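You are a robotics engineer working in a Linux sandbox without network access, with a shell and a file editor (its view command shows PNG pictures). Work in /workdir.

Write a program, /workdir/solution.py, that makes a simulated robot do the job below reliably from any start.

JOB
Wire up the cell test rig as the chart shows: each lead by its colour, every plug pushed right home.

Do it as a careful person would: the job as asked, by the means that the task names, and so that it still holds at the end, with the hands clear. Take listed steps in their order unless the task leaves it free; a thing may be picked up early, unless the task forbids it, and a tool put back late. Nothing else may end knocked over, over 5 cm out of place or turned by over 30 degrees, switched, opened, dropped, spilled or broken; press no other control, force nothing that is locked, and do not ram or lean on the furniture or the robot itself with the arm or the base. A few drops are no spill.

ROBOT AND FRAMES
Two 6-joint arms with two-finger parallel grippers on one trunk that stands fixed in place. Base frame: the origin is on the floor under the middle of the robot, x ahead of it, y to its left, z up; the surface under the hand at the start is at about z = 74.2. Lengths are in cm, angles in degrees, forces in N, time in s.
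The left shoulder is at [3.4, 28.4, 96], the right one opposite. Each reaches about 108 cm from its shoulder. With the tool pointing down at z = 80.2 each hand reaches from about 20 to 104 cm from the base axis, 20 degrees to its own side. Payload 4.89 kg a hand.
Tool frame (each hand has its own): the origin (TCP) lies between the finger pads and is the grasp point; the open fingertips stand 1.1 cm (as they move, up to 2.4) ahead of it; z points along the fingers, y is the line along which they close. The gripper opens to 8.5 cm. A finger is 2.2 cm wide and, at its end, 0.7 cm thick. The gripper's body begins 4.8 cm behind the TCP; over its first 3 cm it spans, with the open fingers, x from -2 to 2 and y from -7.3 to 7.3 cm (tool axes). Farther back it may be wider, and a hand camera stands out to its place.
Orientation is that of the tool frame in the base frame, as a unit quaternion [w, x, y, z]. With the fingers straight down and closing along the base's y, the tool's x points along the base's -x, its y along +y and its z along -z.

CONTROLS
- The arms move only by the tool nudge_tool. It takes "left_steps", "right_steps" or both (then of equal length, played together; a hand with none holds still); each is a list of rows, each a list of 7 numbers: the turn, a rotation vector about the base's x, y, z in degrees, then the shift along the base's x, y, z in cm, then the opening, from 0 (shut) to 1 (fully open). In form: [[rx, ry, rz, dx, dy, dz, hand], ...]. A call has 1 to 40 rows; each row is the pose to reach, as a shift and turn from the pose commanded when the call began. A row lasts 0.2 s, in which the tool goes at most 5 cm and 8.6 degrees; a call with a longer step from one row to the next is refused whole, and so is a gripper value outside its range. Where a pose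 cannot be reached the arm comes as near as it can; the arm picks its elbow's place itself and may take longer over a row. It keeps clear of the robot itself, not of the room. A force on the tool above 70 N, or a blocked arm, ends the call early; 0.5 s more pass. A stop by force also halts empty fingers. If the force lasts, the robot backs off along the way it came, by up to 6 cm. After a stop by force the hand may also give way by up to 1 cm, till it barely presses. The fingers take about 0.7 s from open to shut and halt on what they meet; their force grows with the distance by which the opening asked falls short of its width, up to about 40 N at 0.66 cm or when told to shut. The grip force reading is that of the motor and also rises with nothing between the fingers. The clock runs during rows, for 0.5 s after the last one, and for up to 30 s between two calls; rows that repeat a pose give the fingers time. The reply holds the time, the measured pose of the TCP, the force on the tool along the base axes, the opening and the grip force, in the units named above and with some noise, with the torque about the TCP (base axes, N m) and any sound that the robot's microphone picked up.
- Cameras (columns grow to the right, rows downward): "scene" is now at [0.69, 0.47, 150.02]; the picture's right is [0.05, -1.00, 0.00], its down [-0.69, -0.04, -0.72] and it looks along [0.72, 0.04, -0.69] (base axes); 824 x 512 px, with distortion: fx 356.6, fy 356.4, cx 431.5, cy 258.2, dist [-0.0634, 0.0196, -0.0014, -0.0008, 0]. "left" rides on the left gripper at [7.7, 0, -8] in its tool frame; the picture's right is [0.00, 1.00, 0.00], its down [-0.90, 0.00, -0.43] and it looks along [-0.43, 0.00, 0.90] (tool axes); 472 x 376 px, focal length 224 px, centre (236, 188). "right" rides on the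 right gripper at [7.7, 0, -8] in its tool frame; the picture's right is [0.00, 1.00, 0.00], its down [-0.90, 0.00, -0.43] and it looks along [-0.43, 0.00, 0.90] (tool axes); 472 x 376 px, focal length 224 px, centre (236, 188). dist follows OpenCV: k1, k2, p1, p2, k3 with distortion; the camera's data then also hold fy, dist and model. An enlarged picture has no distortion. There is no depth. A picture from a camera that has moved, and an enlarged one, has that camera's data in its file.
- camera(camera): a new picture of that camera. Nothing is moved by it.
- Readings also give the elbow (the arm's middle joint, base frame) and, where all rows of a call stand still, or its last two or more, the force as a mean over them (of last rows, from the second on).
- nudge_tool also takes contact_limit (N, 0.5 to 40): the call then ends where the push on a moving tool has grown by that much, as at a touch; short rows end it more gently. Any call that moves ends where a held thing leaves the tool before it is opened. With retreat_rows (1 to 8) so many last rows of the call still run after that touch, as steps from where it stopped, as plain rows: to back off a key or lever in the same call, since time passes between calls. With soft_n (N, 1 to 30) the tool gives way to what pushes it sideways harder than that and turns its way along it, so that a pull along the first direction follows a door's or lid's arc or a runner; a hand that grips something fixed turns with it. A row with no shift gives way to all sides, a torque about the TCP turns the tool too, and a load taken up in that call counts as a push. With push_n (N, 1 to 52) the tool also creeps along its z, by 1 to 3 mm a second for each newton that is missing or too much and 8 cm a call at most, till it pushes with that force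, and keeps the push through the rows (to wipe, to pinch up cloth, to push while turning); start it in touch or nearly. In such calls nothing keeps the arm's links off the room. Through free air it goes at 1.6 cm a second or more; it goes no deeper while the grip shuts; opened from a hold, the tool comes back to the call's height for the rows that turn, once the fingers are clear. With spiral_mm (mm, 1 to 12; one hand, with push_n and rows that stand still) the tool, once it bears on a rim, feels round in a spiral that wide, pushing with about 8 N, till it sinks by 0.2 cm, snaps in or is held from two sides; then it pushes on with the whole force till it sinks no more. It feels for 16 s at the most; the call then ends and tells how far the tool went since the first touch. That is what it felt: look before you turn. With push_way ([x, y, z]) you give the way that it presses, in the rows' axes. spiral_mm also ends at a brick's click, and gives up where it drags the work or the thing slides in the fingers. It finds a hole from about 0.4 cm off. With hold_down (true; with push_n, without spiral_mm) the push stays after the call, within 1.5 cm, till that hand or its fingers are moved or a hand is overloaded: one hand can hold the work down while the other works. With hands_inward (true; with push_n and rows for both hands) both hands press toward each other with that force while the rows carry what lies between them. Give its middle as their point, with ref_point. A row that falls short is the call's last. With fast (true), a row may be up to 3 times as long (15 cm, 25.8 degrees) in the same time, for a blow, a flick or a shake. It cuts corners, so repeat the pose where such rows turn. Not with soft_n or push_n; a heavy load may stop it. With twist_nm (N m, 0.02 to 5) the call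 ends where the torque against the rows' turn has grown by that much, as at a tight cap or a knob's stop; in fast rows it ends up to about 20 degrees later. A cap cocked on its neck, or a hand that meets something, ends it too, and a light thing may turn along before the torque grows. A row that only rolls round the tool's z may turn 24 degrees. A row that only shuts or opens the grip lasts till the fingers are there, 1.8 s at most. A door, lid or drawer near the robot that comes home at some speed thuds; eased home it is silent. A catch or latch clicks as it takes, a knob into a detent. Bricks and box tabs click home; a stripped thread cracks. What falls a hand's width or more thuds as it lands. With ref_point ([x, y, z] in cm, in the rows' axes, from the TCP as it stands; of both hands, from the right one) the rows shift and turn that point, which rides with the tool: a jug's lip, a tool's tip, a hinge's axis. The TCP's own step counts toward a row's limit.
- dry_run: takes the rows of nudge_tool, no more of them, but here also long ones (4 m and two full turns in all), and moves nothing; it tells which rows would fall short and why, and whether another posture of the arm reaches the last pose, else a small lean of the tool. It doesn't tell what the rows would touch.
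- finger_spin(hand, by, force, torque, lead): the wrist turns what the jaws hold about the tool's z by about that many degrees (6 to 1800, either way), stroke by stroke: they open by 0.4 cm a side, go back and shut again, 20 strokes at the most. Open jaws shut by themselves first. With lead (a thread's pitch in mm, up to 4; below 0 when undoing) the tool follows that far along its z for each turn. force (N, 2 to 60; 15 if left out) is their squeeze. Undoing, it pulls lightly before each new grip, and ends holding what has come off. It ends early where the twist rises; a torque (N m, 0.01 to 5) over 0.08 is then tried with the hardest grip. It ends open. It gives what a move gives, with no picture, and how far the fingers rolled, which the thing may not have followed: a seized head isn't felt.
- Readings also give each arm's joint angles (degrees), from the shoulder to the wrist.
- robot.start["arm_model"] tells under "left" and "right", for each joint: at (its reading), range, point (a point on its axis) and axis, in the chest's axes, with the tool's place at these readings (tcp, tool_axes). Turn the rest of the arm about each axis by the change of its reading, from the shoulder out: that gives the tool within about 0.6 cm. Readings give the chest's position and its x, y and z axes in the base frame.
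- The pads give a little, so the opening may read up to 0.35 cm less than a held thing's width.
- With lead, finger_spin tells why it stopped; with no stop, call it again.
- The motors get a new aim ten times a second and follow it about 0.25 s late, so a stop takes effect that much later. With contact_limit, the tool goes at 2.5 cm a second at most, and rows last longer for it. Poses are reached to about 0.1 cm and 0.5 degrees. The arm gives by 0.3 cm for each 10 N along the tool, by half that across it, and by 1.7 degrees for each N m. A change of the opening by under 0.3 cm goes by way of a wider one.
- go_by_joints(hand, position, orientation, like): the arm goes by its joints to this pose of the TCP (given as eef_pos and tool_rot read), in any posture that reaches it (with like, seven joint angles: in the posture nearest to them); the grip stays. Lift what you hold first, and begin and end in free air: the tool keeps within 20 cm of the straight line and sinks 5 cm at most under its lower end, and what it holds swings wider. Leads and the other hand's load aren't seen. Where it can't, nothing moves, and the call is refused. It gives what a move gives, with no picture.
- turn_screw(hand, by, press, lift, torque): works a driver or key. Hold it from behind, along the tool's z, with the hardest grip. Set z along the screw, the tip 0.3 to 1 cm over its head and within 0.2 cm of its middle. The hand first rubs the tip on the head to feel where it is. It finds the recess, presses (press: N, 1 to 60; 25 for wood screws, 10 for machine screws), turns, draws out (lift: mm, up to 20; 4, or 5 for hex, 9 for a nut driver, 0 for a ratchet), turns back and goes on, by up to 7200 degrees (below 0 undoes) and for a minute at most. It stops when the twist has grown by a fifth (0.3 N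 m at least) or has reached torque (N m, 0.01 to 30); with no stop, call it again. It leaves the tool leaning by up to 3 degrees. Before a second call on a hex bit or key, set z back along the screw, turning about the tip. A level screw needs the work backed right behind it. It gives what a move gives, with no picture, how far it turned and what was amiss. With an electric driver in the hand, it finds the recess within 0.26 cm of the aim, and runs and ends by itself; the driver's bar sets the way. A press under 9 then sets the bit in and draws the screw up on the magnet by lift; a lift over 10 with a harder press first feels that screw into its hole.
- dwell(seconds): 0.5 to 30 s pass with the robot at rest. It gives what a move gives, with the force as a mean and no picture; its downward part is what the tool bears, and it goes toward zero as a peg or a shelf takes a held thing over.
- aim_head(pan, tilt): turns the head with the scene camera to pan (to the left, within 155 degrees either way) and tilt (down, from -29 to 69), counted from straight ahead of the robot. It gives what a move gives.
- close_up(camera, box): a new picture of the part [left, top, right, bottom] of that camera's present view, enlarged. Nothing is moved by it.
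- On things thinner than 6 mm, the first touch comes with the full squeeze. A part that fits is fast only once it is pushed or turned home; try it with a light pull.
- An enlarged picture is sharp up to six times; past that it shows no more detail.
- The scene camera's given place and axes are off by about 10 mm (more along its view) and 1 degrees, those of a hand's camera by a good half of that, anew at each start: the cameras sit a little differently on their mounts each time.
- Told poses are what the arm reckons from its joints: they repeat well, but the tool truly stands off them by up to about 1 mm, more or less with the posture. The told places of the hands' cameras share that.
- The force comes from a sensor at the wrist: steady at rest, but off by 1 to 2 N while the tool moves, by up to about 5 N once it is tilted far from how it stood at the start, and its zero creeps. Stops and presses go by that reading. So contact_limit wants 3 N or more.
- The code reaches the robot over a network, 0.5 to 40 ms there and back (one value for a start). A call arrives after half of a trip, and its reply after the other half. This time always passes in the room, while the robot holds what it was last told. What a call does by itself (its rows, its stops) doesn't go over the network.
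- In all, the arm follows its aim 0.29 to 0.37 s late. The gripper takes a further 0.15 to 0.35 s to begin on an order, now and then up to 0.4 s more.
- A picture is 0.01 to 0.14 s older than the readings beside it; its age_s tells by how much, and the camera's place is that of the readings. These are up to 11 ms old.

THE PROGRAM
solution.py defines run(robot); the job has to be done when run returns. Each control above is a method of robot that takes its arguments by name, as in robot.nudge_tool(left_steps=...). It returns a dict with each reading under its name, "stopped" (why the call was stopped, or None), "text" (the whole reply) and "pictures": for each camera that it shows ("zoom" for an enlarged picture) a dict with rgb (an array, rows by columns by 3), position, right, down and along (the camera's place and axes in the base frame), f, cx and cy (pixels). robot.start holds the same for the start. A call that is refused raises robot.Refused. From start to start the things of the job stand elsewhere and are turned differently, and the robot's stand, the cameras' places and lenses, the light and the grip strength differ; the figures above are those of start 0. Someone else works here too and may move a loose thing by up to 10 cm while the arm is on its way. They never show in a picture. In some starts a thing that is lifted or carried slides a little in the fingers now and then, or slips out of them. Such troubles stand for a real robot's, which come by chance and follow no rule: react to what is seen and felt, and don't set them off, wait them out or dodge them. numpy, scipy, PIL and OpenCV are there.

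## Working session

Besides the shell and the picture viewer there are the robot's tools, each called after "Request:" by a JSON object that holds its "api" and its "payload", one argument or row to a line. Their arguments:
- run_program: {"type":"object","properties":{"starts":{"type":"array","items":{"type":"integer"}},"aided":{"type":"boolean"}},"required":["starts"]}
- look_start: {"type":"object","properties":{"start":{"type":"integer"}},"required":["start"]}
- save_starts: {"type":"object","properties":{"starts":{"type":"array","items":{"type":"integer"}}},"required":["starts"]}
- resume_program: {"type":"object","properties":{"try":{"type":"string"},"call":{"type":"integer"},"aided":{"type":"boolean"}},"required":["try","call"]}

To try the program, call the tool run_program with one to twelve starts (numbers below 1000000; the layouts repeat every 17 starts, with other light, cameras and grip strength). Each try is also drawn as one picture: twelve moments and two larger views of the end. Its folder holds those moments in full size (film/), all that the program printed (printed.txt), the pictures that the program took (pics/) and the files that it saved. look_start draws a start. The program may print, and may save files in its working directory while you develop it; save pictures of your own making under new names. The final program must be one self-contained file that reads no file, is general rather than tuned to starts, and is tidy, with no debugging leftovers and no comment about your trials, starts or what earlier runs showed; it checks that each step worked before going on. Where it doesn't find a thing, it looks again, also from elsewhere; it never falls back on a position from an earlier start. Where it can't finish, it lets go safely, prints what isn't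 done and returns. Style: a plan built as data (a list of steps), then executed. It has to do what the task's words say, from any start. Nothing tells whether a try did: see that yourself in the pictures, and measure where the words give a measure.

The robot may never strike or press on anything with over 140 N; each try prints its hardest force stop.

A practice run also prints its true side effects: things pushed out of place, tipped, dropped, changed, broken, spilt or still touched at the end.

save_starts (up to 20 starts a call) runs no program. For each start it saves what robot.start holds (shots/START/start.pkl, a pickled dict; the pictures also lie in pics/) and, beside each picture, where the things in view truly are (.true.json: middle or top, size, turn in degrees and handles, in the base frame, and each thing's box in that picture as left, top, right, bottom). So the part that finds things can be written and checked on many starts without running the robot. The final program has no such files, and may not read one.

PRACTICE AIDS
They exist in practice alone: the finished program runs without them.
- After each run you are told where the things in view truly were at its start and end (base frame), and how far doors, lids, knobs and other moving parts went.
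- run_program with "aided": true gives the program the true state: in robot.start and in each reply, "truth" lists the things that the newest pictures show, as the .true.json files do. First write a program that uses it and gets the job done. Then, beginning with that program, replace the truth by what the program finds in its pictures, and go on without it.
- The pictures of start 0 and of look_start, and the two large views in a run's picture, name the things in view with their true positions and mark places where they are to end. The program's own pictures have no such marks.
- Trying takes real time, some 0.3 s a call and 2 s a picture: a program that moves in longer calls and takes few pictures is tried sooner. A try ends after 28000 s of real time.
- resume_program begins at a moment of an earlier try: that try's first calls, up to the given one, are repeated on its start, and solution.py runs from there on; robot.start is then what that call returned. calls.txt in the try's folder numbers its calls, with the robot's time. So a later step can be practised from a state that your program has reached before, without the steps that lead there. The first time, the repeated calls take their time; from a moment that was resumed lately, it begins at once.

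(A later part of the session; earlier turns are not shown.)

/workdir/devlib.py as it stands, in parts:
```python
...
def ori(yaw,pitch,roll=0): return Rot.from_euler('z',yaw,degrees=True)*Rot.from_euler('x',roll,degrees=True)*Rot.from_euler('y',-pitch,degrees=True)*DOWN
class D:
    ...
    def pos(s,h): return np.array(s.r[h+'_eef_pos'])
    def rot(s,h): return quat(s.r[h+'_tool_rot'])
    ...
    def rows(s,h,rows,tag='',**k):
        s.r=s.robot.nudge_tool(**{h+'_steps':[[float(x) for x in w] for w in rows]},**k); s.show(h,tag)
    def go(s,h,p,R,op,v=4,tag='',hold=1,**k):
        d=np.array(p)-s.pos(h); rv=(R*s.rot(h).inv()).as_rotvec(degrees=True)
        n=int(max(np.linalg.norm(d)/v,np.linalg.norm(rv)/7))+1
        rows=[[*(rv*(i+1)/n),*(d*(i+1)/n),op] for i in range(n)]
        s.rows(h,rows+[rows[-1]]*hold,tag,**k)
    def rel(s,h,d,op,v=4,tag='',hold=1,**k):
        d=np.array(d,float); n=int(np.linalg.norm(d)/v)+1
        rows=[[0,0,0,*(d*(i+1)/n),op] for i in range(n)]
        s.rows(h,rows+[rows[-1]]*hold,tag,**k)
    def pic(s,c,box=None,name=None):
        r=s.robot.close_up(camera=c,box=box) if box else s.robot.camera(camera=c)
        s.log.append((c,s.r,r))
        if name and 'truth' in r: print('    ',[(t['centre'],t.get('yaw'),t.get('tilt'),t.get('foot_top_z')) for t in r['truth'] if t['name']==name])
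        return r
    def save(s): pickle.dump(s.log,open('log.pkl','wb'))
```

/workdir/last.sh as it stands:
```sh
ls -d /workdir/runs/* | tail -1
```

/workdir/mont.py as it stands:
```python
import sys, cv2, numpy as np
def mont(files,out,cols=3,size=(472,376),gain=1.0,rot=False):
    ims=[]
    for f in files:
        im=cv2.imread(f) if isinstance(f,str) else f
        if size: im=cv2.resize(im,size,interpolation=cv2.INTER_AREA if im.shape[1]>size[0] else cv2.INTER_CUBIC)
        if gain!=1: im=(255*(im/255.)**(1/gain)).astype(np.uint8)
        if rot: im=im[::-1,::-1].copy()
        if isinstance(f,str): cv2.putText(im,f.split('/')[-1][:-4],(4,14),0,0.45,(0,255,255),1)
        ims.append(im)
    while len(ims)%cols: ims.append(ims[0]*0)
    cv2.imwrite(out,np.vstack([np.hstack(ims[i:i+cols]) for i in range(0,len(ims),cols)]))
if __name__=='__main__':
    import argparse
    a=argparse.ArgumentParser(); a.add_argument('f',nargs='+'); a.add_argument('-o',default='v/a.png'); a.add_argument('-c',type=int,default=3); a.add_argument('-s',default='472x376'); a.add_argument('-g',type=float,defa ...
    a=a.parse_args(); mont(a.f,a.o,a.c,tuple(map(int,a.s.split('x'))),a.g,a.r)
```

```bash
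cd /workdir; D=$(./last.sh); cut -c1-220 $D/printed.txt | head -56; python3 mont.py $(ls $D/pics/*.png | sed -n 4,19p) -c 4 -r -g 1.3
```

```text
 left 2.3 [59.96, 45.02, 100.02] [0.0, 0.0, 1.0, -0.001] F [-0.3, -0.3, -0.2] M [0.06, -0.06, -0.01] w 8.52 0.1 None []
above right 5.2 [75.93, -5.21, 81.93] [0.128, 0.189, 0.973, -0.026] F [-0.3, -0.7, 0.0] M [0.08, -0.07, 0.02] w 2.84 0.0 None []
dwell right 6.2 [75.94, -5.21, 81.94] [0.128, 0.189, 0.973, -0.025] F [-0.9, -1.2, 0.2] M [0.14, -0.14, 0.04] w 2.84 0.1 None []
dwell right 7.2 [75.94, -5.21, 81.94] [0.128, 0.189, 0.973, -0.025] F [-0.6, -1.1, -0.1] M [0.13, -0.11, 0.02] w 2.84 0.0 None []
dwell right 8.2 [75.94, -5.21, 81.94] [0.128, 0.189, 0.973, -0.025] F [-0.8, -1.3, -0.3] M [0.15, -0.15, 0.04] w 2.84 0.1 None []
     [([77.0, -5.6, 74.8], -112.0, 90, [74.2, 75.4]), ([74.1, -12.7, 74.8], -112.0, 90, [74.2, 75.4])]
near right 9.7 [75.96, -5.14, 77.5] [0.128, 0.189, 0.973, -0.026] F [-0.1, -1.4, 0.1] M [0.18, -0.02, 0.04] w 2.84 0.1 None []
 right 11.0 [75.96, -5.16, 77.4] [0.128, 0.189, 0.973, -0.025] F [-0.1, -1.0, -0.6] M [0.11, -0.04, 0.02] w 2.84 0.0 None []
 right 12.3 [75.95, -5.14, 77.3] [0.128, 0.189, 0.973, -0.026] F [-0.3, -0.4, -1.2] M [0.01, -0.11, 0.01] w 2.84 0.0 None []
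 right 13.6 [75.97, -5.14, 77.2] [0.128, 0.189, 0.973, -0.025] F [-0.7, -1.2, -0.8] M [0.13, -0.15, 0.03] w 2.84 0.0 None []
 right 14.9 [75.93, -5.16, 77.09] [0.128, 0.189, 0.973, -0.025] F [-1.0, -0.3, -0.3] M [0.01, -0.17, 0.01] w 2.84 0.0 None []
 right 16.2 [75.95, -5.12, 76.98] [0.128, 0.189, 0.973, -0.025] F [0.2, -0.4, -0.1] M [0.04, -0.01, 0.0] w 2.84 0.1 None []
 right 17.4 [75.93, -5.16, 76.86] [0.128, 0.189, 0.973, -0.025] F [1.0, -0.9, -0.4] M [0.08, 0.09, 0.0] w 2.84 0.0 None []
 right 18.7 [75.94, -5.16, 76.81] [0.128, 0.189, 0.973, -0.025] F [0.0, -1.3, -0.5] M [0.13, -0.03, 0.03] w 2.84 0.0 None []
 right 20.0 [75.94, -5.16, 76.81] [0.128, 0.189, 0.973, -0.025] F [0.1, -1.2, 2.0] M [0.12, -0.04, 0.01] w 2.8 0.1 None []
 right 21.3 [75.94, -5.16, 76.81] [0.129, 0.189, 0.973, -0.025] F [-0.2, -1.2, 4.2] M [0.08, 0.02, 0.01] w 2.8 0.0 None []
 right 22.4 [75.94, -5.14, 76.87] [0.128, 0.189, 0.973, -0.026] F [-0.2, -0.9, -0.2] M [0.09, -0.04, 0.02] w 2.84 0.1 None []
down right 23.5 [76.06, -5.14, 76.96] [0.128, 0.189, 0.973, -0.025] F [0.5, -1.3, -1.3] M [0.13, 0.02, 0.01] w 2.84 0.1 None []
     [([77.0, -5.6, 74.8], -112.0, 90, [74.2, 75.4]), ([74.1, -12.7, 74.8], -112.0, 90, [74.2, 75.4])]
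shut right 25.0 [76.06, -5.13, 76.97] [0.128, 0.189, 0.973, -0.025] F [0.1, -1.8, -1.1] M [0.19, -0.04, 0.03] w 1.44 39.5 None []
     [([77.0, -5.5, 74.8], -112.0, 90, [74.2, 75.5]), ([74.1, -12.7, 74.8], -112.0, 90, [74.2, 75.4])]
lift right 26.5 [76.06, -5.14, 81.03] [0.128, 0.189, 0.973, -0.026] F [-0.1, -0.9, -1.1] M [0.09, -0.07, 0.01] w 1.44 39.9 None []
     [([77.0, -5.5, 78.9], -112.0, 90, [78.3, 79.5]), ([74.1, -12.7, 74.8], -112.0, 90, [74.2, 75.4])]
pin in tool [-3.3  -0.    2.99]
front right 28.2 [78.91, 1.97, 80.81] [0.131, 0.001, 0.991, 0.0] F [-0.3, -1.3, -0.1] M [0.17, -0.05, 0.04] w 1.44 40.4 None []
     [([80.0, 2.0, 78.7], -90.0, 90, [78.0, 79.3]), ([74.1, -12.7, 74.8], -117.0, 90, [74.2, 75.4])]
 left 31.4 [78.65, 19.99, 84.39] [0.231, 0.525, 0.802, -0.166] F [-4.3, 0.2, 4.8] M [0.39, -0.16, 0.17] w 8.52 0.1 stopped in row 13 (left hand): the force on the tool passed its limit at 70 N (the readings are from afte
     [([80.0, 1.9, 78.7], -90.0, 90, [78.1, 79.3]), ([74.1, -12.7, 74.8], -118.0, 90, [74.2, 75.4])]
in right 32.7 [79.7, 1.93, 80.84] [0.131, 0.002, 0.991, 0.0] F [-1.0, -1.7, -0.3] M [0.21, -0.15, 0.05] w 1.44 39.8 None ['stops so far: 1, the hardest at 70 N']
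     [([80.8, 1.9, 78.7], -90.0, 90, [78.1, 79.3]), ([74.1, -12.7, 74.8], -120.0, 90, [74.2, 75.4])]
in right 34.0 [80.03, 1.92, 80.84] [0.132, 0.002, 0.991, 0.0] F [-0.9, -1.3, -0.2] M [0.14, -0.14, 0.03] w 1.44 39.9 None ['stops so far: 1, the hardest at 70 N']
in right 35.3 [80.32, 1.97, 80.87] [0.131, 0.002, 0.991, 0.0] F [-1.3, -0.5, -0.8] M [0.07, -0.18, 0.03] w 1.44 39.7 None ['stops so far: 1, the hardest at 70 N']
     [([81.4, 2.0, 78.7], -90.0, 90, [78.1, 79.3]), ([74.1, -12.8, 74.8], -122.0, 90, [74.2, 75.4])]
in right 36.6 [80.53, 1.99, 80.87] [0.131, 0.002, 0.991, 0.0] F [-4.0, -0.3, -0.4] M [0.01, -0.08, 0.0] w 1.44 39.7 None ['stops so far: 1, the hardest at 70 N']
in right 37.9 [80.85, 1.97, 80.85] [0.131, 0.002, 0.991, 0.0] F [-3.4, -1.8, -1.4] M [0.17, -0.05, 0.01] w 1.44 40.2 None ['stops so far: 1, the hardest at 70 N']
in right 39.1 [81.03, 1.99, 80.85] [0.13, 0.002, 0.992, 0.0] F [-6.7, -1.6, -0.4] M [0.1, -0.13, -0.01] w 1.44 40.2 None ['stops so far: 1, the hardest at 70 N']
     [([82.1, 2.0, 78.7], -90.0, 90, [78.1, 79.3]), ([74.1, -12.8, 74.8], -124.0, 90, [74.2, 75.4])]
in right 40.5 [81.18, 1.97, 80.87] [0.128, 0.001, 0.992, 0.0] F [-11.0, -0.9, 0.9] M [0.14, 0.04, 0.03] w 1.44 39.4 None ['stops so far: 1, the hardest at 70 N']
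in right 41.7 [81.56, 1.98, 80.88] [0.129, 0.001, 0.992, 0.001] F [-9.0, 0.1, -0.4] M [0.1, -0.03, 0.02] w 1.44 39.4 None ['heard: snap', 'stops so far: 1, the hardest at 70 N']
in right 43.0 [81.64, 1.99, 80.88] [0.126, 0.001, 0.992, 0.0] F [-16.7, -2.1, 1.2] M [0.16, 0.09, 0.0] w 1.44 39.7 None ['stops so far: 1, the hardest at 70 N']
in right 44.3 [81.67, 2.01, 80.87] [0.121, 0.001, 0.993, -0.001] F [-26.2, -4.0, 1.4] M [0.15, 0.19, 0.0] w 1.44 40.2 None ['stops so far: 1, the hardest at 70 N']
     [([82.7, 2.0, 78.7], -90.0, 90, [78.1, 79.3]), ([74.1, -12.8, 74.8], -126.0, 90, [74.2, 75.4])]
     [([82.7, 2.0, 78.7], -90.0, 90, [78.1, 79.3]), ([74.1, -12.8, 74.8], -126.0, 90, [74.2, 75.4])]
ease right 45.4 [81.66, 2.0, 80.85] [0.124, 0.001, 0.992, 0.0] F [-16.0, -1.7, 0.9] M [0.13, 0.22, 0.03] w 1.44 39.5 None ['stops so far: 1, the hardest at 70 N']
open right 47.1 [81.65, 1.99, 80.86] [0.124, 0.001, 0.992, 0.0] F [-0.5, -0.6, -0.6] M [0.07, -0.1, 0.0] w 2.6 0.1 None ['stops so far: 1, the hardest at 70 N']
     [([82.7, 2.0, 78.7], -90.0, 90, [78.1, 79.3]), ([74.1, -12.8, 74.8], -126.0, 90, [74.2, 75.4])]
up right 48.6 [81.05, 1.98, 84.85] [0.132, 0.001, 0.991, 0.001] F [-0.4, -1.2, -1.2] M [0.16, -0.1, 0.02] w 2.6 0.1 None ['stops so far: 1, the hardest at 70 N']
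     [([82.7, 2.0, 78.7], -90.0, 90, [78.1, 79.3]), ([74.1, -12.8, 74.8], -126.0, 90, [74.2, 75.4])]
     [([82.7, 2.0, 78.7], -90.0, 90, [78.1, 79.3]), ([74.1, -12.8, 74.8], -126.0, 90, [74.2, 75.4])]
 right 50.5 [72.08, -9.99, 92.02] [0.0, -0.001, 1.0, -0.001] F [-0.4, 0.4, 0.2] M [-0.07, -0.06, 0.0] w 8.52 0.1 None ['stops so far: 1, the hardest at 70 N']
     [([82.7, 2.0, 78.7], -90.0, 90, [78.1, 79.3]), ([74.1, -12.8, 74.8], -126.0, 90, [74.2, 75.4])]
above right 52.6 [73.12, -12.16, 81.99] [0.124, 0.309, 0.942, -0.04] F [-0.7, -0.5, -0.4] M [0.03, -0.14, 0.01] w 2.76 0.0 None ['stops so far: 1, the hardest at 70 N']
     [([82.7, 2.0, 78.7], -90.0, 90, [78.1, 79.3]), ([74.1, -12.8, 74.8], -126.0, 90, [74.2, 75.4])]
near right 54.1 [73.28, -12.13, 77.43] [0.123, 0.304, 0.944, -0.04] F [-0.1, -0.8, -0.3] M [0.06, -0.03, 0.0] w 2.76 0.2 None ['stops so far: 1, the hardest at 70 N']
down right 55.2 [73.17, -12.14, 77.03] [0.123, 0.308, 0.942, -0.04] F [-0.4, -1.3, 0.3] M [0.15, -0.07, 0.04] w 2.76 0.1 None ['stops so far: 1, the hardest at 70 N']
     [([82.7, 2.0, 78.7], -90.0, 90, [78.1, 79.3]), ([74.1, -12.8, 74.8], -126.0, 90, [74.2, 75.4])]
```

View /workdir/v/a.png

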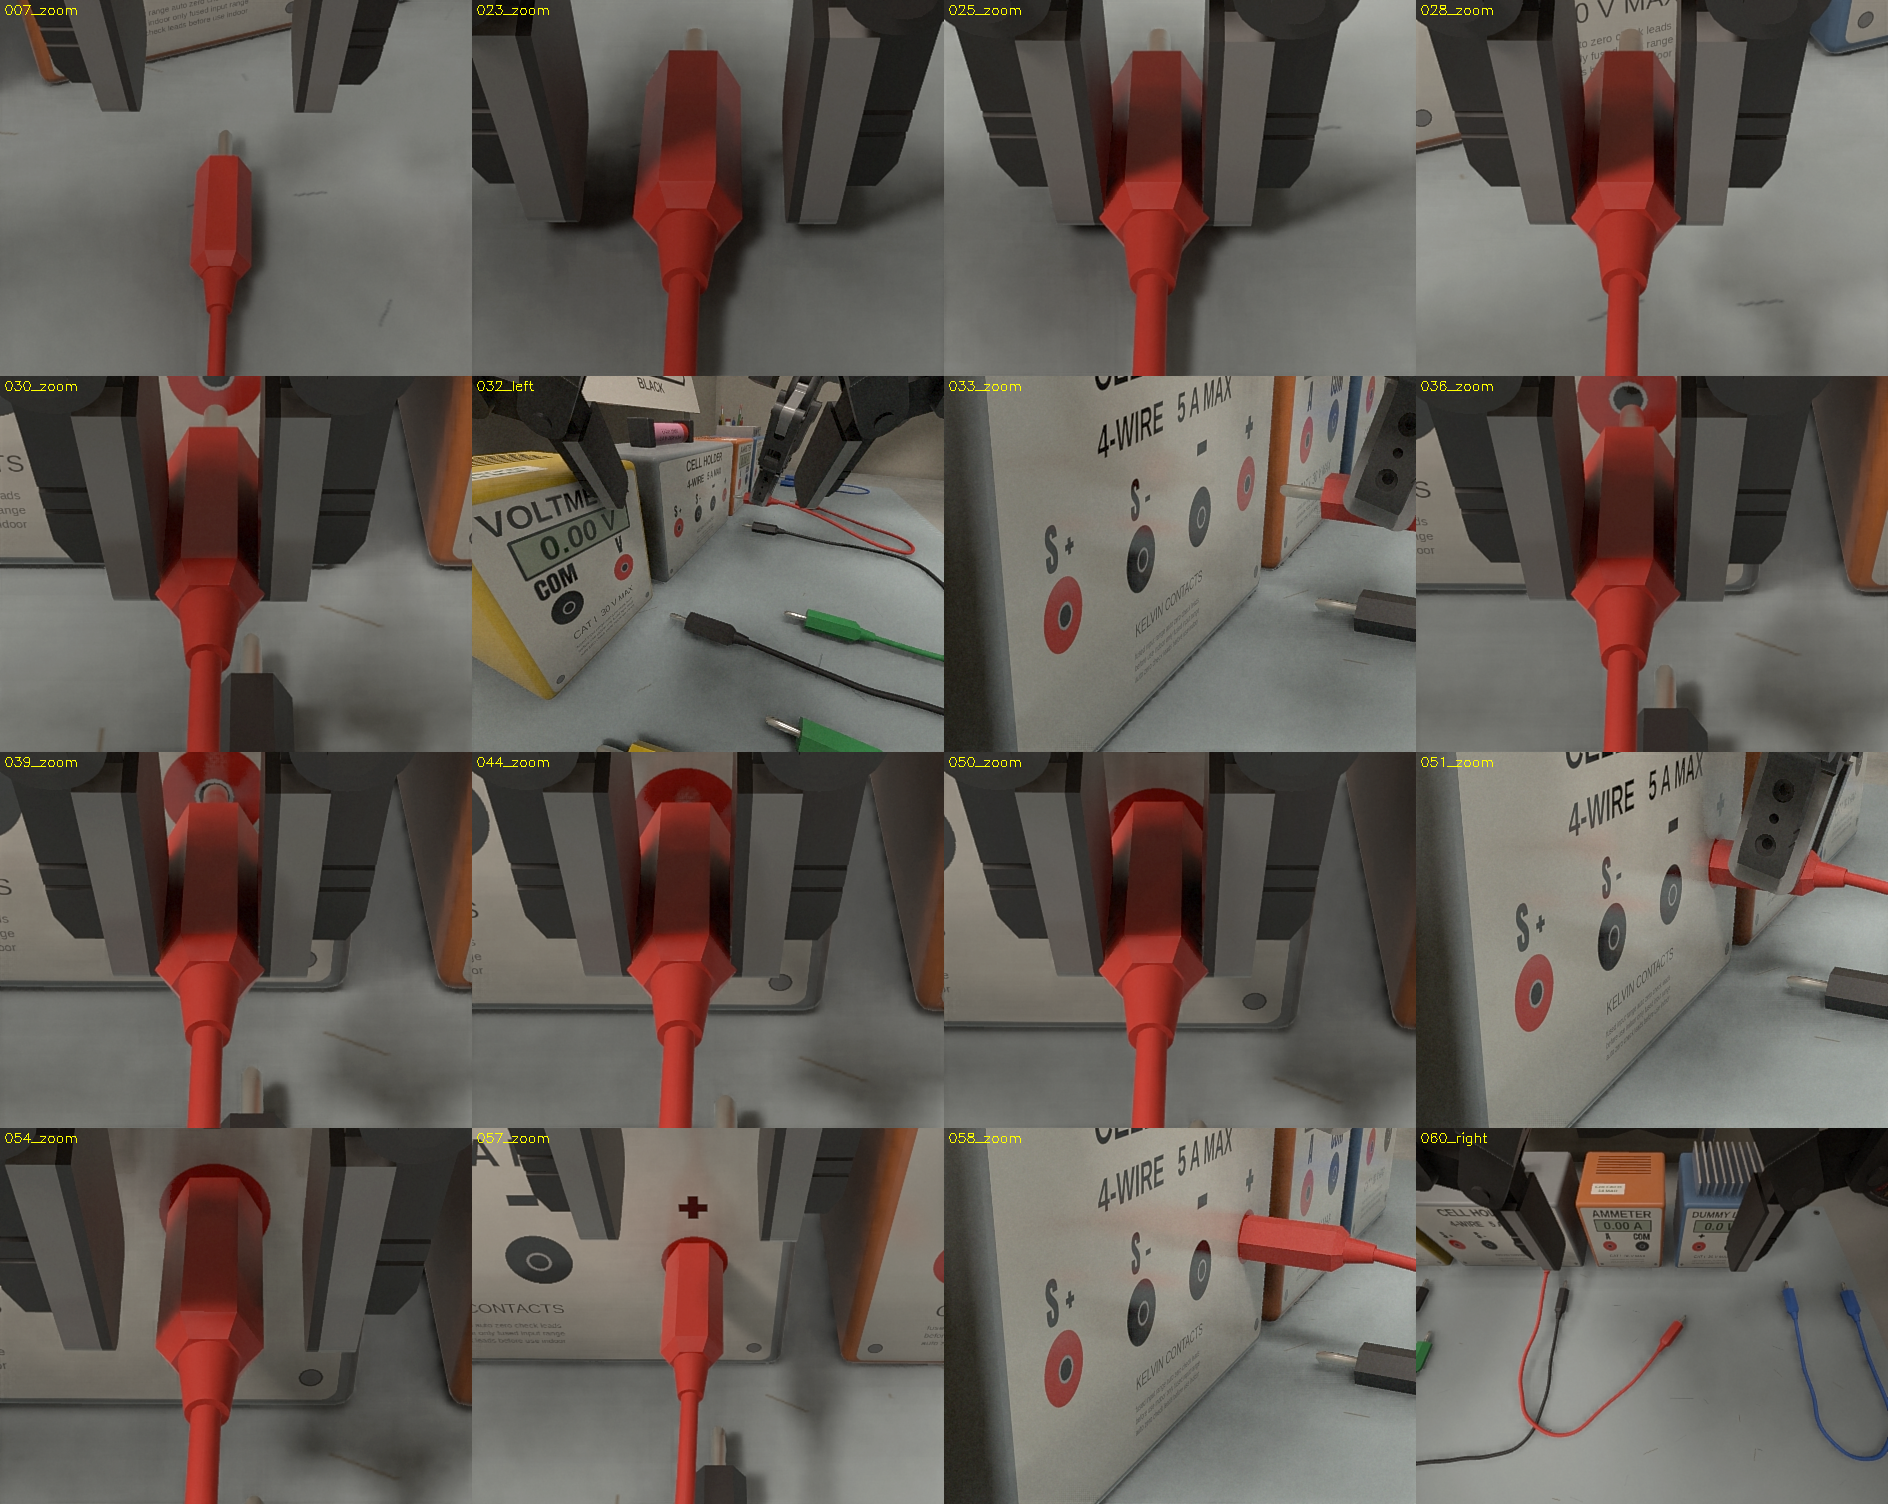

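```bash
cd /workdir; cat >> devlib.py <<'EOF'
    def plugs(s,col):
        r=s.robot.close_up(camera='scene',box=[280,190,620,400])
        return [t for t in r['truth'] if t['name']==col+' plug']
    def pick(s,h,c,yaw,pitch=15):
        c=np.array(c); a=np.array([np.cos(np.radians(yaw)),np.sin(np.radians(yaw)),0])
        R=ori(yaw,pitch); tip=c-0.5*a; tip[2]=74.3+0.05+1.1*np.sin(np.radians(pitch)); p=tip-R.apply([0,0,2.38])
        s.go(h,p+[0,0,5],R,0.33,tag='above'); s.go(h,p,R,0.33,v=2,tag='down'); s.rows(h,[[0]*7],'shut')
        pt=R.inv().apply(c+2.85*a+[0,0,0.1]-s.pos(h)); pt[1]=0
        s.rel(h,[0,0,4],0,v=2,tag='lift'); return pt
EOF
cat devlib.py > solution.py; cat >> solution.py <<'EOF'
def run(robot):
    d=D(robot)
    def look(col): print('   ',[(t['centre'],t.get('yaw'),t.get('tilt')) for t in d.plugs(col)])
    d.go('right',[55,-45,100],ori(0,0),1)
    h='left'
    d.pick(h,[77.4,27.7,74.8],9)
    for p,yaw in (([66,29,81],0),([52,28,81],0),([48,15,81],0),([48,0,81],0),([52,-10,81],0),([58,-12,81],0)):
        d.go(h,p,ori(yaw,15),0,v=2); look('yellow'); 
    d.pic(h)
    for p,yaw in (([50,5,90],0),([50,5,100],0),([50,5,110],0),([50,20,110],0),([50,20,95],0),([50,20,77],0)):
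        d.go(h,p,ori(yaw,15),0,v=2); look('yellow')
    d.rows(h,[[0,0,0,0,0,0,0.4]],'open'); d.rel(h,[0,0,15],1); d.go(h,[55,45,100],ori(0,0),1); look('yellow')
    h='right'
    pt=d.pick(h,[77.0,-5.6,74.8],-22)
    S=np.array([83.94,-5.0,78.81]); R2=ori(0,15)
    for off in ([0,.15,0],[0,0,-.15],[0,0,.25],[0,-.25,0],[0,.3,.25]):
        print('OFF',off)
        d.go(h,S-[0.6,0,0]-R2.apply(pt)+off,R2,0,v=2,tag='front',hold=2)
        d.go(h,S-[0.6,0,0]-R2.apply(pt)+off,R2,0,v=2,tag='front',hold=2)
        x0=d.pos(h)[0]
        d.rel(h,[1.3,0,0],0,v=0.15,tag='in',contact_limit=7,hold=2)
        print('   depth',d.pos(h)[0]-x0-0.6)
        if d.pos(h)[0]-x0-0.6<0.3:
            d.rows(h,[[0]*7]*2,'spiral',push_n=16,spiral_mm=5,push_way=[1,0,0])
            print('   depth',d.pos(h)[0]-x0-0.6)
            d.pic(h,[177,180,295,274],'red plug')
        for i in range(7): d.rel(h,[-0.4,0,0],0,tag='   out')
    d.save()
EOF
```

```text
(no output)
```

Request:
{"api": "run_program", "payload": {
  "starts": [0],
  "aided": true
}}

```text
start 0: the program ran to its end; ended at 134 s after 94 calls; force stops 0; side effects: rig red lead a is still touched; picture: runs/005_start0/film.png
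truly, at the start (base frame, cm): yellow lead middle [66.1, 29.8, 74.5]; yellow plug middle [76.2, 35.2, 74.8], turned -81.0 degrees; yellow plug middle [77.4, 27.7, 74.8], turned -81.0 degrees; green lead middle [60.3, 20.2, 74.6]; green plug middle [71.1, 24.1, 74.8], turned -90.0 degrees; green plug middle [71.1, 16.5, 74.8], turned -90.0 degrees; black lead middle [66.0, 10.7, 74.4]; black plug middle [78.6, 20.1, 74.8], turned -90.0 degrees; black plug middle [78.6, 1.3, 74.8], turned -90.0 degrees; red lead middle [65.5, -5.0, 74.5]; red plug middle [77.0, -5.6, 74.8], turned -112.0 degrees; red plug middle [74.1, -12.7, 74.8], turned -112.0 degrees; blue lead middle [67.9, -31.7, 74.5]; blue plug middle [78.8, -28.2, 74.8], turned -91.0 degrees; blue plug middle [78.6, -35.8, 74.8], turned -91.0 degrees
truly, at the end (base frame, cm): yellow lead middle [42.4, 23.2, 74.3]; yellow plug middle [43.4, 12.8, 74.6], turned 173.0 degrees; yellow plug middle [51.1, 19.9, 74.7], turned -87.0 degrees; green lead middle [60.3, 20.1, 74.5]; green plug middle [71.1, 24.1, 74.8], turned -90.0 degrees; green plug middle [71.1, 16.5, 74.8], turned -90.0 degrees; black lead middle [66.0, 10.7, 74.4]; black plug middle [78.6, 20.1, 74.8], turned -90.0 degrees; black plug middle [78.6, 1.3, 74.8], turned -90.0 degrees; red lead middle [67.4, -4.7, 75.7]; red plug middle [79.9, -5.0, 78.7], turned -91.0 degrees; red plug middle [74.1, -12.7, 74.8], turned -114.0 degrees; blue lead middle [67.9, -31.7, 74.5]; blue plug middle [78.8, -28.2, 74.8], turned -91.0 degrees; blue plug middle [78.6, -35.8, 74.8], turned -91.0 degrees
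 -0.001] F [-0.4, -0.9, -0.2] M [0.12, -0.06, 0.01] w 1.44 40.7 None []
   out right 114.0 [77.89, -5.22, 80.86] [0.129, 0.0, 0.992, -0.001] F [-0.8, -1.0, -0.4] M [0.14, -0.13, 0.02] w 1.44 39.9 None []
OFF [0, 0.3, 0.25]
front right 115.2 [79.38, -4.67, 81.08] [0.133, 0.0, 0.991, 0.0] F [-1.1, -0.4, -1.7] M [0.03, -0.22, -0.01] w 1.44 39.7 None []
front right 116.5 [79.39, -4.72, 81.1] [0.129, 0.0, 0.992, -0.001] F [-1.3, -1.3, -0.7] M [0.14, -0.21, 0.02] w 1.44 39.9 None []
in right 118.8 [80.06, -4.71, 81.11] [0.128, 0.0, 0.992, -0.001] F [-2.8, -1.2, -0.5] M [0.17, -0.11, 0.04] w 1.44 40.4 stopped in row 9 (right hand): the force on the tool changed by as much as was asked; the commanded pose now lies on the row's line, as far along as the tool got ["stopped in row 9 (right hand): the force on the tool changed by as much as was asked; the commanded pose now lies on the row's line, as far along as the tool got"]
   depth 0.07000000000000173
spiral right 126.1 [81.61, -4.94, 80.91] [0.107, 0.006, 0.994, -0.008] F [-2.2, -1.3, -0.4] M [0.07, -0.17, 0.02] w 1.44 40.2 stopped in row 2 (right hand): it sank and bears again, or is held from two sides; the commanded pose is now the measured one ['the right tool went since the first touch: [1.53, -0.24, -0.21]', 'heard: snap', 'stopped in row 2 (right hand): it sank and bears again, or is held from two sides; the commanded pose is now the measured one']
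   depth 1.6199999999999988
     [([82.6, -5.0, 78.8], -91.0, 88, [78.1, 79.5]), ([74.1, -12.7, 74.8], -114.0, 90, [74.2, 75.4])]
   out right 127.2 [81.51, -4.93, 80.91] [0.111, 0.006, 0.994, -0.006] F [7.8, 0.2, -3.2] M [0.16, -0.22, 0.08] w 1.44 40.2 None []
   out right 128.3 [80.95, -4.93, 80.9] [0.109, 0.006, 0.994, -0.006] F [2.0, -0.8, -1.6] M [0.27, -0.13, 0.07] w 1.44 39.9 None []
   out right 129.3 [80.49, -4.94, 80.92] [0.107, 0.006, 0.994, -0.007] F [-0.1, -0.4, -1.0] M [0.21, -0.12, 0.05] w 1.44 39.7 None ['heard: pop']
   out right 130.4 [80.04, -4.95, 80.93] [0.107, 0.007, 0.994, -0.007] F [-0.2, -0.3, -0.4] M [0.05, -0.05, -0.01] w 1.44 39.7 None []
   out right 131.5 [79.64, -4.99, 80.93] [0.107, 0.007, 0.994, -0.007] F [-1.2, 0.6, -0.6] M [-0.1, -0.18, -0.04] w 1.44 40.1 None []
   out right 132.6 [79.23, -4.89, 80.9] [0.107, 0.007, 0.994, -0.007] F [-0.1, -0.8, -0.3] M [0.12, -0.02, 0.01] w 1.44 39.4 None []
   out right 133.7 [78.84, -4.93, 80.88] [0.107, 0.007, 0.994, -0.007] F [-0.7, -0.2, -0.5] M [0.04, -0.12, -0.01] w 1.44 40.0 None []
```

```bash
cd /workdir; D=$(./last.sh); grep -v -E "^(above|down|lift|front| left)" $D/printed.txt | sed -E 's/ M \[[^]]*\]//' | cut -c1-330 | head -78; python3 mont.py $(ls $D/pics/*.png | sed -n 4,19p) -c 4 -s 480x300 -g 1.2
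```

```text
 right 2.5 [54.97, -44.99, 99.97] [0.0, 0.0, 1.0, 0.001] F [-0.8, -0.3, 0.0] w 8.52 0.0 None []
shut left 8.2 [76.3, 27.53, 76.91] [0.13, -0.076, 0.989, 0.013] F [0.4, 0.4, -0.3] w 1.44 39.8 None []
    [([76.0, 35.0, 74.8], -94.0, 90), ([67.1, 29.0, 78.9], -90.0, 90)]
    [([72.3, 34.9, 74.8], -97.0, 90), ([53.1, 28.0, 78.9], -90.0, 90)]
    [([64.6, 33.0, 74.8], -70.0, 90), ([49.1, 15.0, 78.9], -91.0, 90)]
    [([57.0, 25.8, 74.8], -44.0, 90), ([49.1, -0.1, 78.9], -90.0, 90)]
    [([52.7, 19.9, 74.6], -21.0, 90), ([53.0, -9.9, 78.9], -90.0, 90)]
    [([52.1, 17.4, 74.6], -14.0, 90), ([59.1, -12.1, 78.9], -90.0, 90)]
    [([51.4, 17.9, 74.7], 144.0, 90), ([51.1, 5.0, 87.8], -90.0, 90)]
    [([51.9, 17.6, 74.9], 14.0, 82), ([51.1, 5.0, 98.0], -90.0, 90)]
    [([45.3, 8.9, 76.4], 52.0, 33), ([51.1, 5.0, 107.8], -90.0, 90)]
    [([44.6, 11.2, 76.2], 31.0, 40), ([51.1, 19.9, 107.9], -90.0, 90)]
    [([44.2, 12.8, 74.6], 10.0, 90), ([51.1, 20.0, 92.9], -90.0, 90)]
    [([43.4, 12.8, 74.6], 173.0, 90), ([51.1, 20.0, 74.9], -90.0, 90)]
open left 39.2 [50.05, 19.95, 77.0] [0.13, 0.0, 0.992, 0.003] F [0.7, 0.4, 0.3] w 3.4 0.0 None []
    [([43.4, 12.8, 74.6], 173.0, 90), ([51.1, 19.9, 74.7], -87.0, 87)]
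shut right 49.6 [75.99, -5.19, 76.95] [0.127, 0.19, 0.973, -0.026] F [-0.9, -1.4, 0.1] w 1.44 40.1 None []
OFF [0, 0.15, 0]
in right 56.5 [80.2, -4.92, 80.81] [0.131, 0.001, 0.991, 0.001] F [-1.2, -2.4, 0.3] w 1.44 39.8 stopped in row 9 (right hand): the force on the tool changed by as much as was asked; the commanded pose now lies on the row's line, as far along as the tool got ["stopped in row 9 (right hand): the force on the tool changed by as muc
   depth 0.16000000000000514
spiral right 60.5 [81.6, -5.0, 80.96] [0.111, -0.006, 0.994, -0.006] F [-2.1, -1.9, -1.4] w 1.44 39.7 stopped in row 2 (right hand): it sank and bears again, or is held from two sides; the commanded pose is now the measured one ['the right tool went since the first touch: [1.39, -0.13, 0.1]', 'heard: snap', 'stopped in row 2 (ri
   depth 1.5599999999999965
     [([82.6, -5.0, 78.8], -90.0, 88, [78.1, 79.5]), ([74.1, -12.7, 74.8], -112.0, 90, [74.2, 75.4])]
   out right 61.6 [81.43, -5.0, 80.9] [0.114, -0.006, 0.993, -0.004] F [8.1, -0.4, -2.9] w 1.44 39.8 None []
   out right 62.7 [80.92, -5.02, 80.93] [0.112, -0.007, 0.994, -0.005] F [2.3, -0.1, -1.2] w 1.44 40.3 None []
   out right 63.7 [80.39, -5.02, 80.92] [0.111, -0.007, 0.994, -0.005] F [-0.6, 0.4, 0.6] w 1.44 39.1 None ['heard: pop']
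   out right 64.8 [79.99, -5.05, 80.94] [0.111, -0.006, 0.994, -0.005] F [-1.1, -0.5, -0.9] w 1.44 39.5 None []
   out right 65.9 [79.59, -5.0, 80.94] [0.111, -0.006, 0.994, -0.005] F [-0.1, -1.3, 0.0] w 1.44 39.3 None []
   out right 67.0 [79.2, -5.0, 80.91] [0.111, -0.006, 0.994, -0.005] F [0.0, -0.8, -1.1] w 1.44 39.7 None []
   out right 68.1 [78.83, -5.04, 80.89] [0.111, -0.006, 0.994, -0.005] F [-0.2, -0.8, -0.7] w 1.44 40.2 None []
OFF [0, 0, -0.15]
in right 73.5 [80.56, -4.97, 80.77] [0.131, 0.002, 0.991, -0.001] F [-5.6, -1.1, 0.9] w 1.44 39.6 None []
   depth 0.5099999999999995
   out right 74.6 [80.36, -5.0, 80.78] [0.131, 0.002, 0.991, 0.0] F [-0.5, -1.2, -0.6] w 1.44 39.9 None []
   out right 75.7 [79.95, -4.99, 80.78] [0.131, 0.002, 0.991, -0.001] F [-0.6, -1.3, -0.7] w 1.44 39.7 None []
   out right 76.8 [79.56, -5.02, 80.77] [0.131, 0.002, 0.991, 0.0] F [-0.3, -0.6, -0.9] w 1.44 39.7 None []
   out right 77.9 [79.13, -5.03, 80.73] [0.131, 0.002, 0.991, 0.0] F [-1.5, -1.6, 0.1] w 1.44 39.7 None []
   out right 79.0 [78.72, -4.96, 80.75] [0.131, 0.002, 0.991, 0.0] F [-0.3, -1.4, -0.8] w 1.44 39.6 None []
   out right 80.1 [78.29, -4.99, 80.74] [0.131, 0.002, 0.991, 0.0] F [0.2, -0.8, -1.1] w 1.44 39.8 None []
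   out right 81.2 [77.89, -5.04, 80.7] [0.131, 0.002, 0.991, 0.0] F [-0.9, -0.7, 0.0] w 1.44 39.6 None []
OFF [0, 0, 0.25]
in right 85.8 [80.03, -4.93, 81.17] [0.129, -0.002, 0.992, 0.0] F [-2.3, -1.3, -1.3] w 1.44 39.6 stopped in row 8 (right hand): the force on the tool changed by as much as was asked; the commanded pose now lies on the row's line, as far along as the tool got ["stopped in row 8 (right hand): the force on the tool changed by as mu
   depth 0.04000000000000059
spiral right 93.3 [81.58, -5.06, 80.87] [0.116, -0.004, 0.993, 0.005] F [-2.4, -0.3, -1.4] w 1.44 39.8 stopped in row 2 (right hand): it sank and bears again, or is held from two sides; the commanded pose is now the measured one ['the right tool went since the first touch: [1.52, -0.14, -0.31]', 'heard: snap', 'stopped in row 2 
   depth 1.5899999999999976
     [([82.6, -5.0, 78.7], -90.0, 89, [78.1, 79.4]), ([74.1, -12.7, 74.8], -113.0, 90, [74.2, 75.4])]
   out right 94.4 [81.43, -5.05, 80.86] [0.119, -0.005, 0.993, 0.005] F [6.8, 0.9, -2.4] w 1.44 39.6 None []
   out right 95.5 [80.93, -5.06, 80.85] [0.118, -0.005, 0.993, 0.005] F [2.1, 0.4, -0.6] w 1.44 40.5 None []
   out right 96.5 [80.43, -5.07, 80.89] [0.117, -0.005, 0.993, 0.005] F [-0.3, 0.7, -0.5] w 1.44 38.9 None ['heard: pop']
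   out right 97.6 [80.01, -5.08, 80.89] [0.117, -0.004, 0.993, 0.004] F [-0.9, -0.8, -0.8] w 1.44 40.4 None []
   out right 98.7 [79.61, -4.99, 80.84] [0.117, -0.004, 0.993, 0.004] F [-0.9, -0.5, -0.8] w 1.44 39.7 None []
   out right 99.8 [79.18, -5.03, 80.84] [0.117, -0.004, 0.993, 0.004] F [-0.8, -0.8, -1.1] w 1.44 39.8 None []
   out right 100.9 [78.81, -5.05, 80.83] [0.117, -0.004, 0.993, 0.005] F [-0.6, -0.3, -0.5] w 1.44 40.1 None []
OFF [0, -0.25, 0]
in right 106.3 [80.52, -5.05, 80.8] [0.126, -0.003, 0.992, 0.001] F [-4.4, 3.4, -1.2] w 1.44 40.0 None []
   depth 0.5299999999999955
   out right 107.4 [80.33, -5.06, 80.81] [0.128, -0.004, 0.992, 0.002] F [-0.2, 4.2, -2.3] w 1.44 40.0 None []
   out right 108.5 [79.93, -5.18, 80.89] [0.129, 0.0, 0.992, -0.001] F [-0.6, -1.8, -1.0] w 1.44 39.4 None []
   out right 109.6 [79.5, -5.2, 80.88] [0.129, 0.0, 0.992, -0.001] F [-0.2, -0.2, -0.9] w 1.44 39.9 None []
   out right 110.7 [79.08, -5.22, 80.86] [0.129, 0.0, 0.992, -0.001] F [-0.7, -1.1, -0.6] w 1.44 39.9 None []
   out right 111.8 [78.7, -5.23, 80.87] [0.129, 0.0, 0.992, -0.001] F [-0.2, -1.1, -1.4] w 1.44 39.8 None []
   out right 112.9 [78.29, -5.18, 80.85] [0.129, 0.0, 0.992, -0.001] F [-0.4, -0.9, -0.2] w 1.44 40.7 None []
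   out right 114.0 [77.89, -5.22, 80.86] [0.129, 0.0, 0.992, -0.001] F [-0.8, -1.0, -0.4] w 1.44 39.9 None []
OFF [0, 0.3, 0.25]
in right 118.8 [80.06, -4.71, 81.11] [0.128, 0.0, 0.992, -0.001] F [-2.8, -1.2, -0.5] w 1.44 40.4 stopped in row 9 (right hand): the force on the tool changed by as much as was asked; the commanded pose now lies on the row's line, as far along as the tool got ["stopped in row 9 (right hand): the force on the tool changed by as m
   depth 0.07000000000000173
spiral right 126.1 [81.61, -4.94, 80.91] [0.107, 0.006, 0.994, -0.008] F [-2.2, -1.3, -0.4] w 1.44 40.2 stopped in row 2 (right hand): it sank and bears again, or is held from two sides; the commanded pose is now the measured one ['the right tool went since the first touch: [1.53, -0.24, -0.21]', 'heard: snap', 'stopped in row 2
   depth 1.6199999999999988
     [([82.6, -5.0, 78.8], -91.0, 88, [78.1, 79.5]), ([74.1, -12.7, 74.8], -114.0, 90, [74.2, 75.4])]
   out right 127.2 [81.51, -4.93, 80.91] [0.111, 0.006, 0.994, -0.006] F [7.8, 0.2, -3.2] w 1.44 40.2 None []
   out right 128.3 [80.95, -4.93, 80.9] [0.109, 0.006, 0.994, -0.006] F [2.0, -0.8, -1.6] w 1.44 39.9 None []
   out right 129.3 [80.49, -4.94, 80.92] [0.107, 0.006, 0.994, -0.007] F [-0.1, -0.4, -1.0] w 1.44 39.7 None ['heard: pop']
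   out right 130.4 [80.04, -4.95, 80.93] [0.107, 0.007, 0.994, -0.007] F [-0.2, -0.3, -0.4] w 1.44 39.7 None []
   out right 131.5 [79.64, -4.99, 80.93] [0.107, 0.007, 0.994, -0.007] F [-1.2, 0.6, -0.6] w 1.44 40.1 None []
   out right 132.6 [79.23, -4.89, 80.9] [0.107, 0.007, 0.994, -0.007] F [-0.1, -0.8, -0.3] w 1.44 39.4 None []
   out right 133.7 [78.84, -4.93, 80.88] [0.107, 0.007, 0.994, -0.007] F [-0.7, -0.2, -0.5] w 1.44 40.0 None []
```

View /workdir/v/a.png

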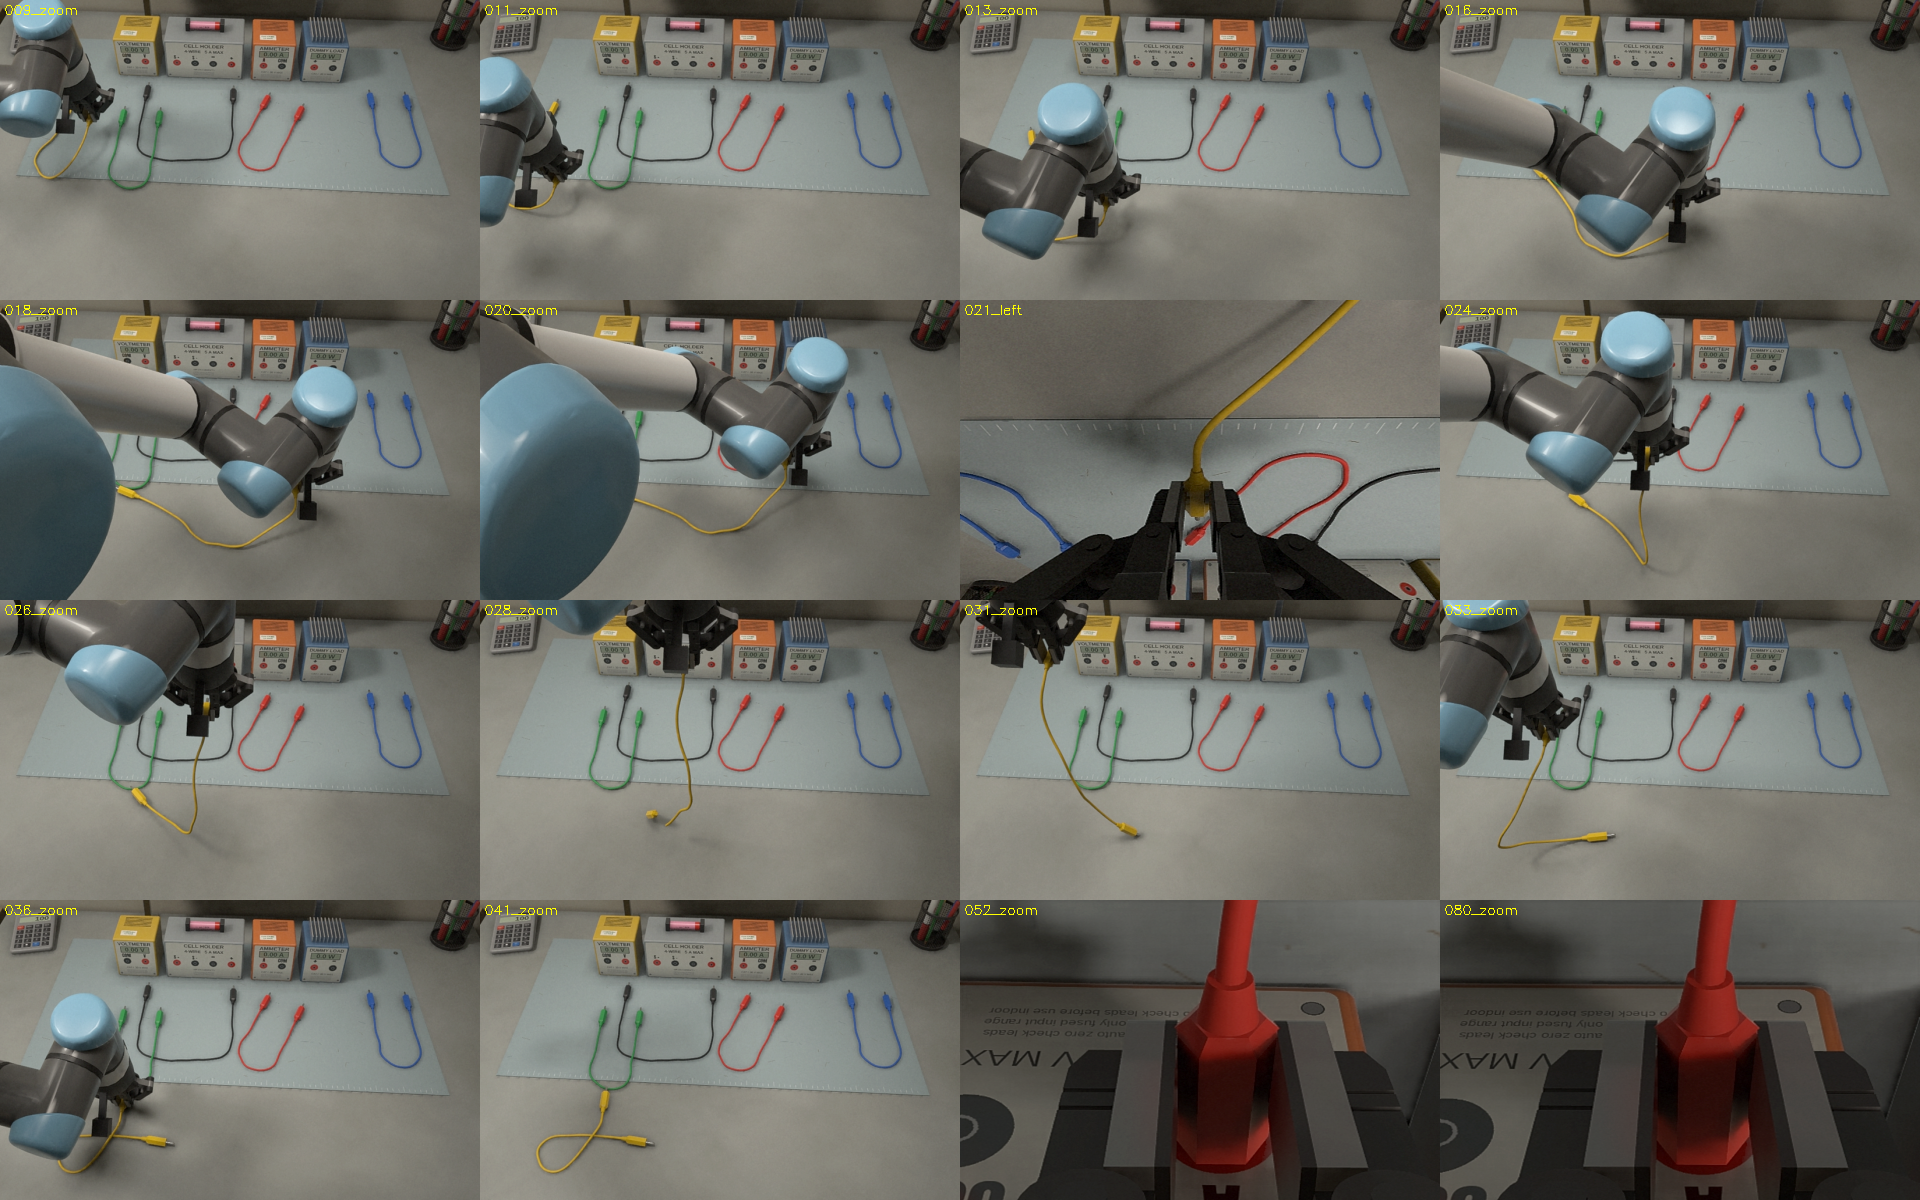

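```bash
cd /workdir; cat devlib.py > solution.py; cat >> solution.py <<'EOF'
def run(robot):
    d=D(robot); out=[]
    def show(h,tag=''):
        r=d.r; extra=[l for l in r['text'].split('\n') if not l.startswith(('left','right','chest','head','time_s'))]
        if extra: out.append(f'{tag} {r["time_s"]} {extra}')
    d.show=show
    d.go('right',[55,-45,100],ori(0,0),1); d.go('left',[55,45,100],ori(0,0),1)
    Z=[177,190,295,284]
    for h,col in (('right','red'),('right','black'),('left','green')):
        ts=d.plugs(col)
        if not ts: continue
        t=sorted(ts,key=lambda t:t['centre'][1])[0 if h=='right' else -1]
        d.pick(h,t['centre'],t['yaw']+90); p0=d.pos(h); R0=d.rot(h); last=None
        for k,dp in enumerate(([0,0,0],[-6,0,3],[-6,8,3],[0,0,1],[-4,-6,2],[0,0,0])):
            if k: d.go(h,p0+dp,R0,0,v=2)
            r=d.pic(h,Z) if k in (0,5) else d.r
            ts=[t for t in r['truth'] if t['name']==col+' plug']
            if not ts: out.append('no truth'); continue
            t=min(ts,key=lambda t:np.linalg.norm(t['centre']-d.pos(h)))
            q=np.r_[np.array(t['centre'])-d.pos(h),t.get('tilt',0),t.get('yaw',0)]
            if last is None or np.abs(q-last)[:3].max()>0.14 or np.abs(q-last)[3:].max()>1:
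                out.append(f"{col} {k} {d.r['time_s']} {q} {d.r[h+'_width']} {d.r[h+'_grip_force']}")
                if k not in (0,5): d.pic(h,Z)
                last=q
            if d.r[h+'_width']<0.9: break
        else: d.rel(h,[0,0,-3.9],0)
        d.rows(h,[[0,0,0,0,0,0,0.4]]); d.rel(h,[0,0,10],0.4); d.go(h,[55,45 if h=='left' else -45,100],ori(0,0),1)
    d.save(); open('out.txt','w').write('\n'.join(out)+'\n')
EOF
```

```text
(no output)
```

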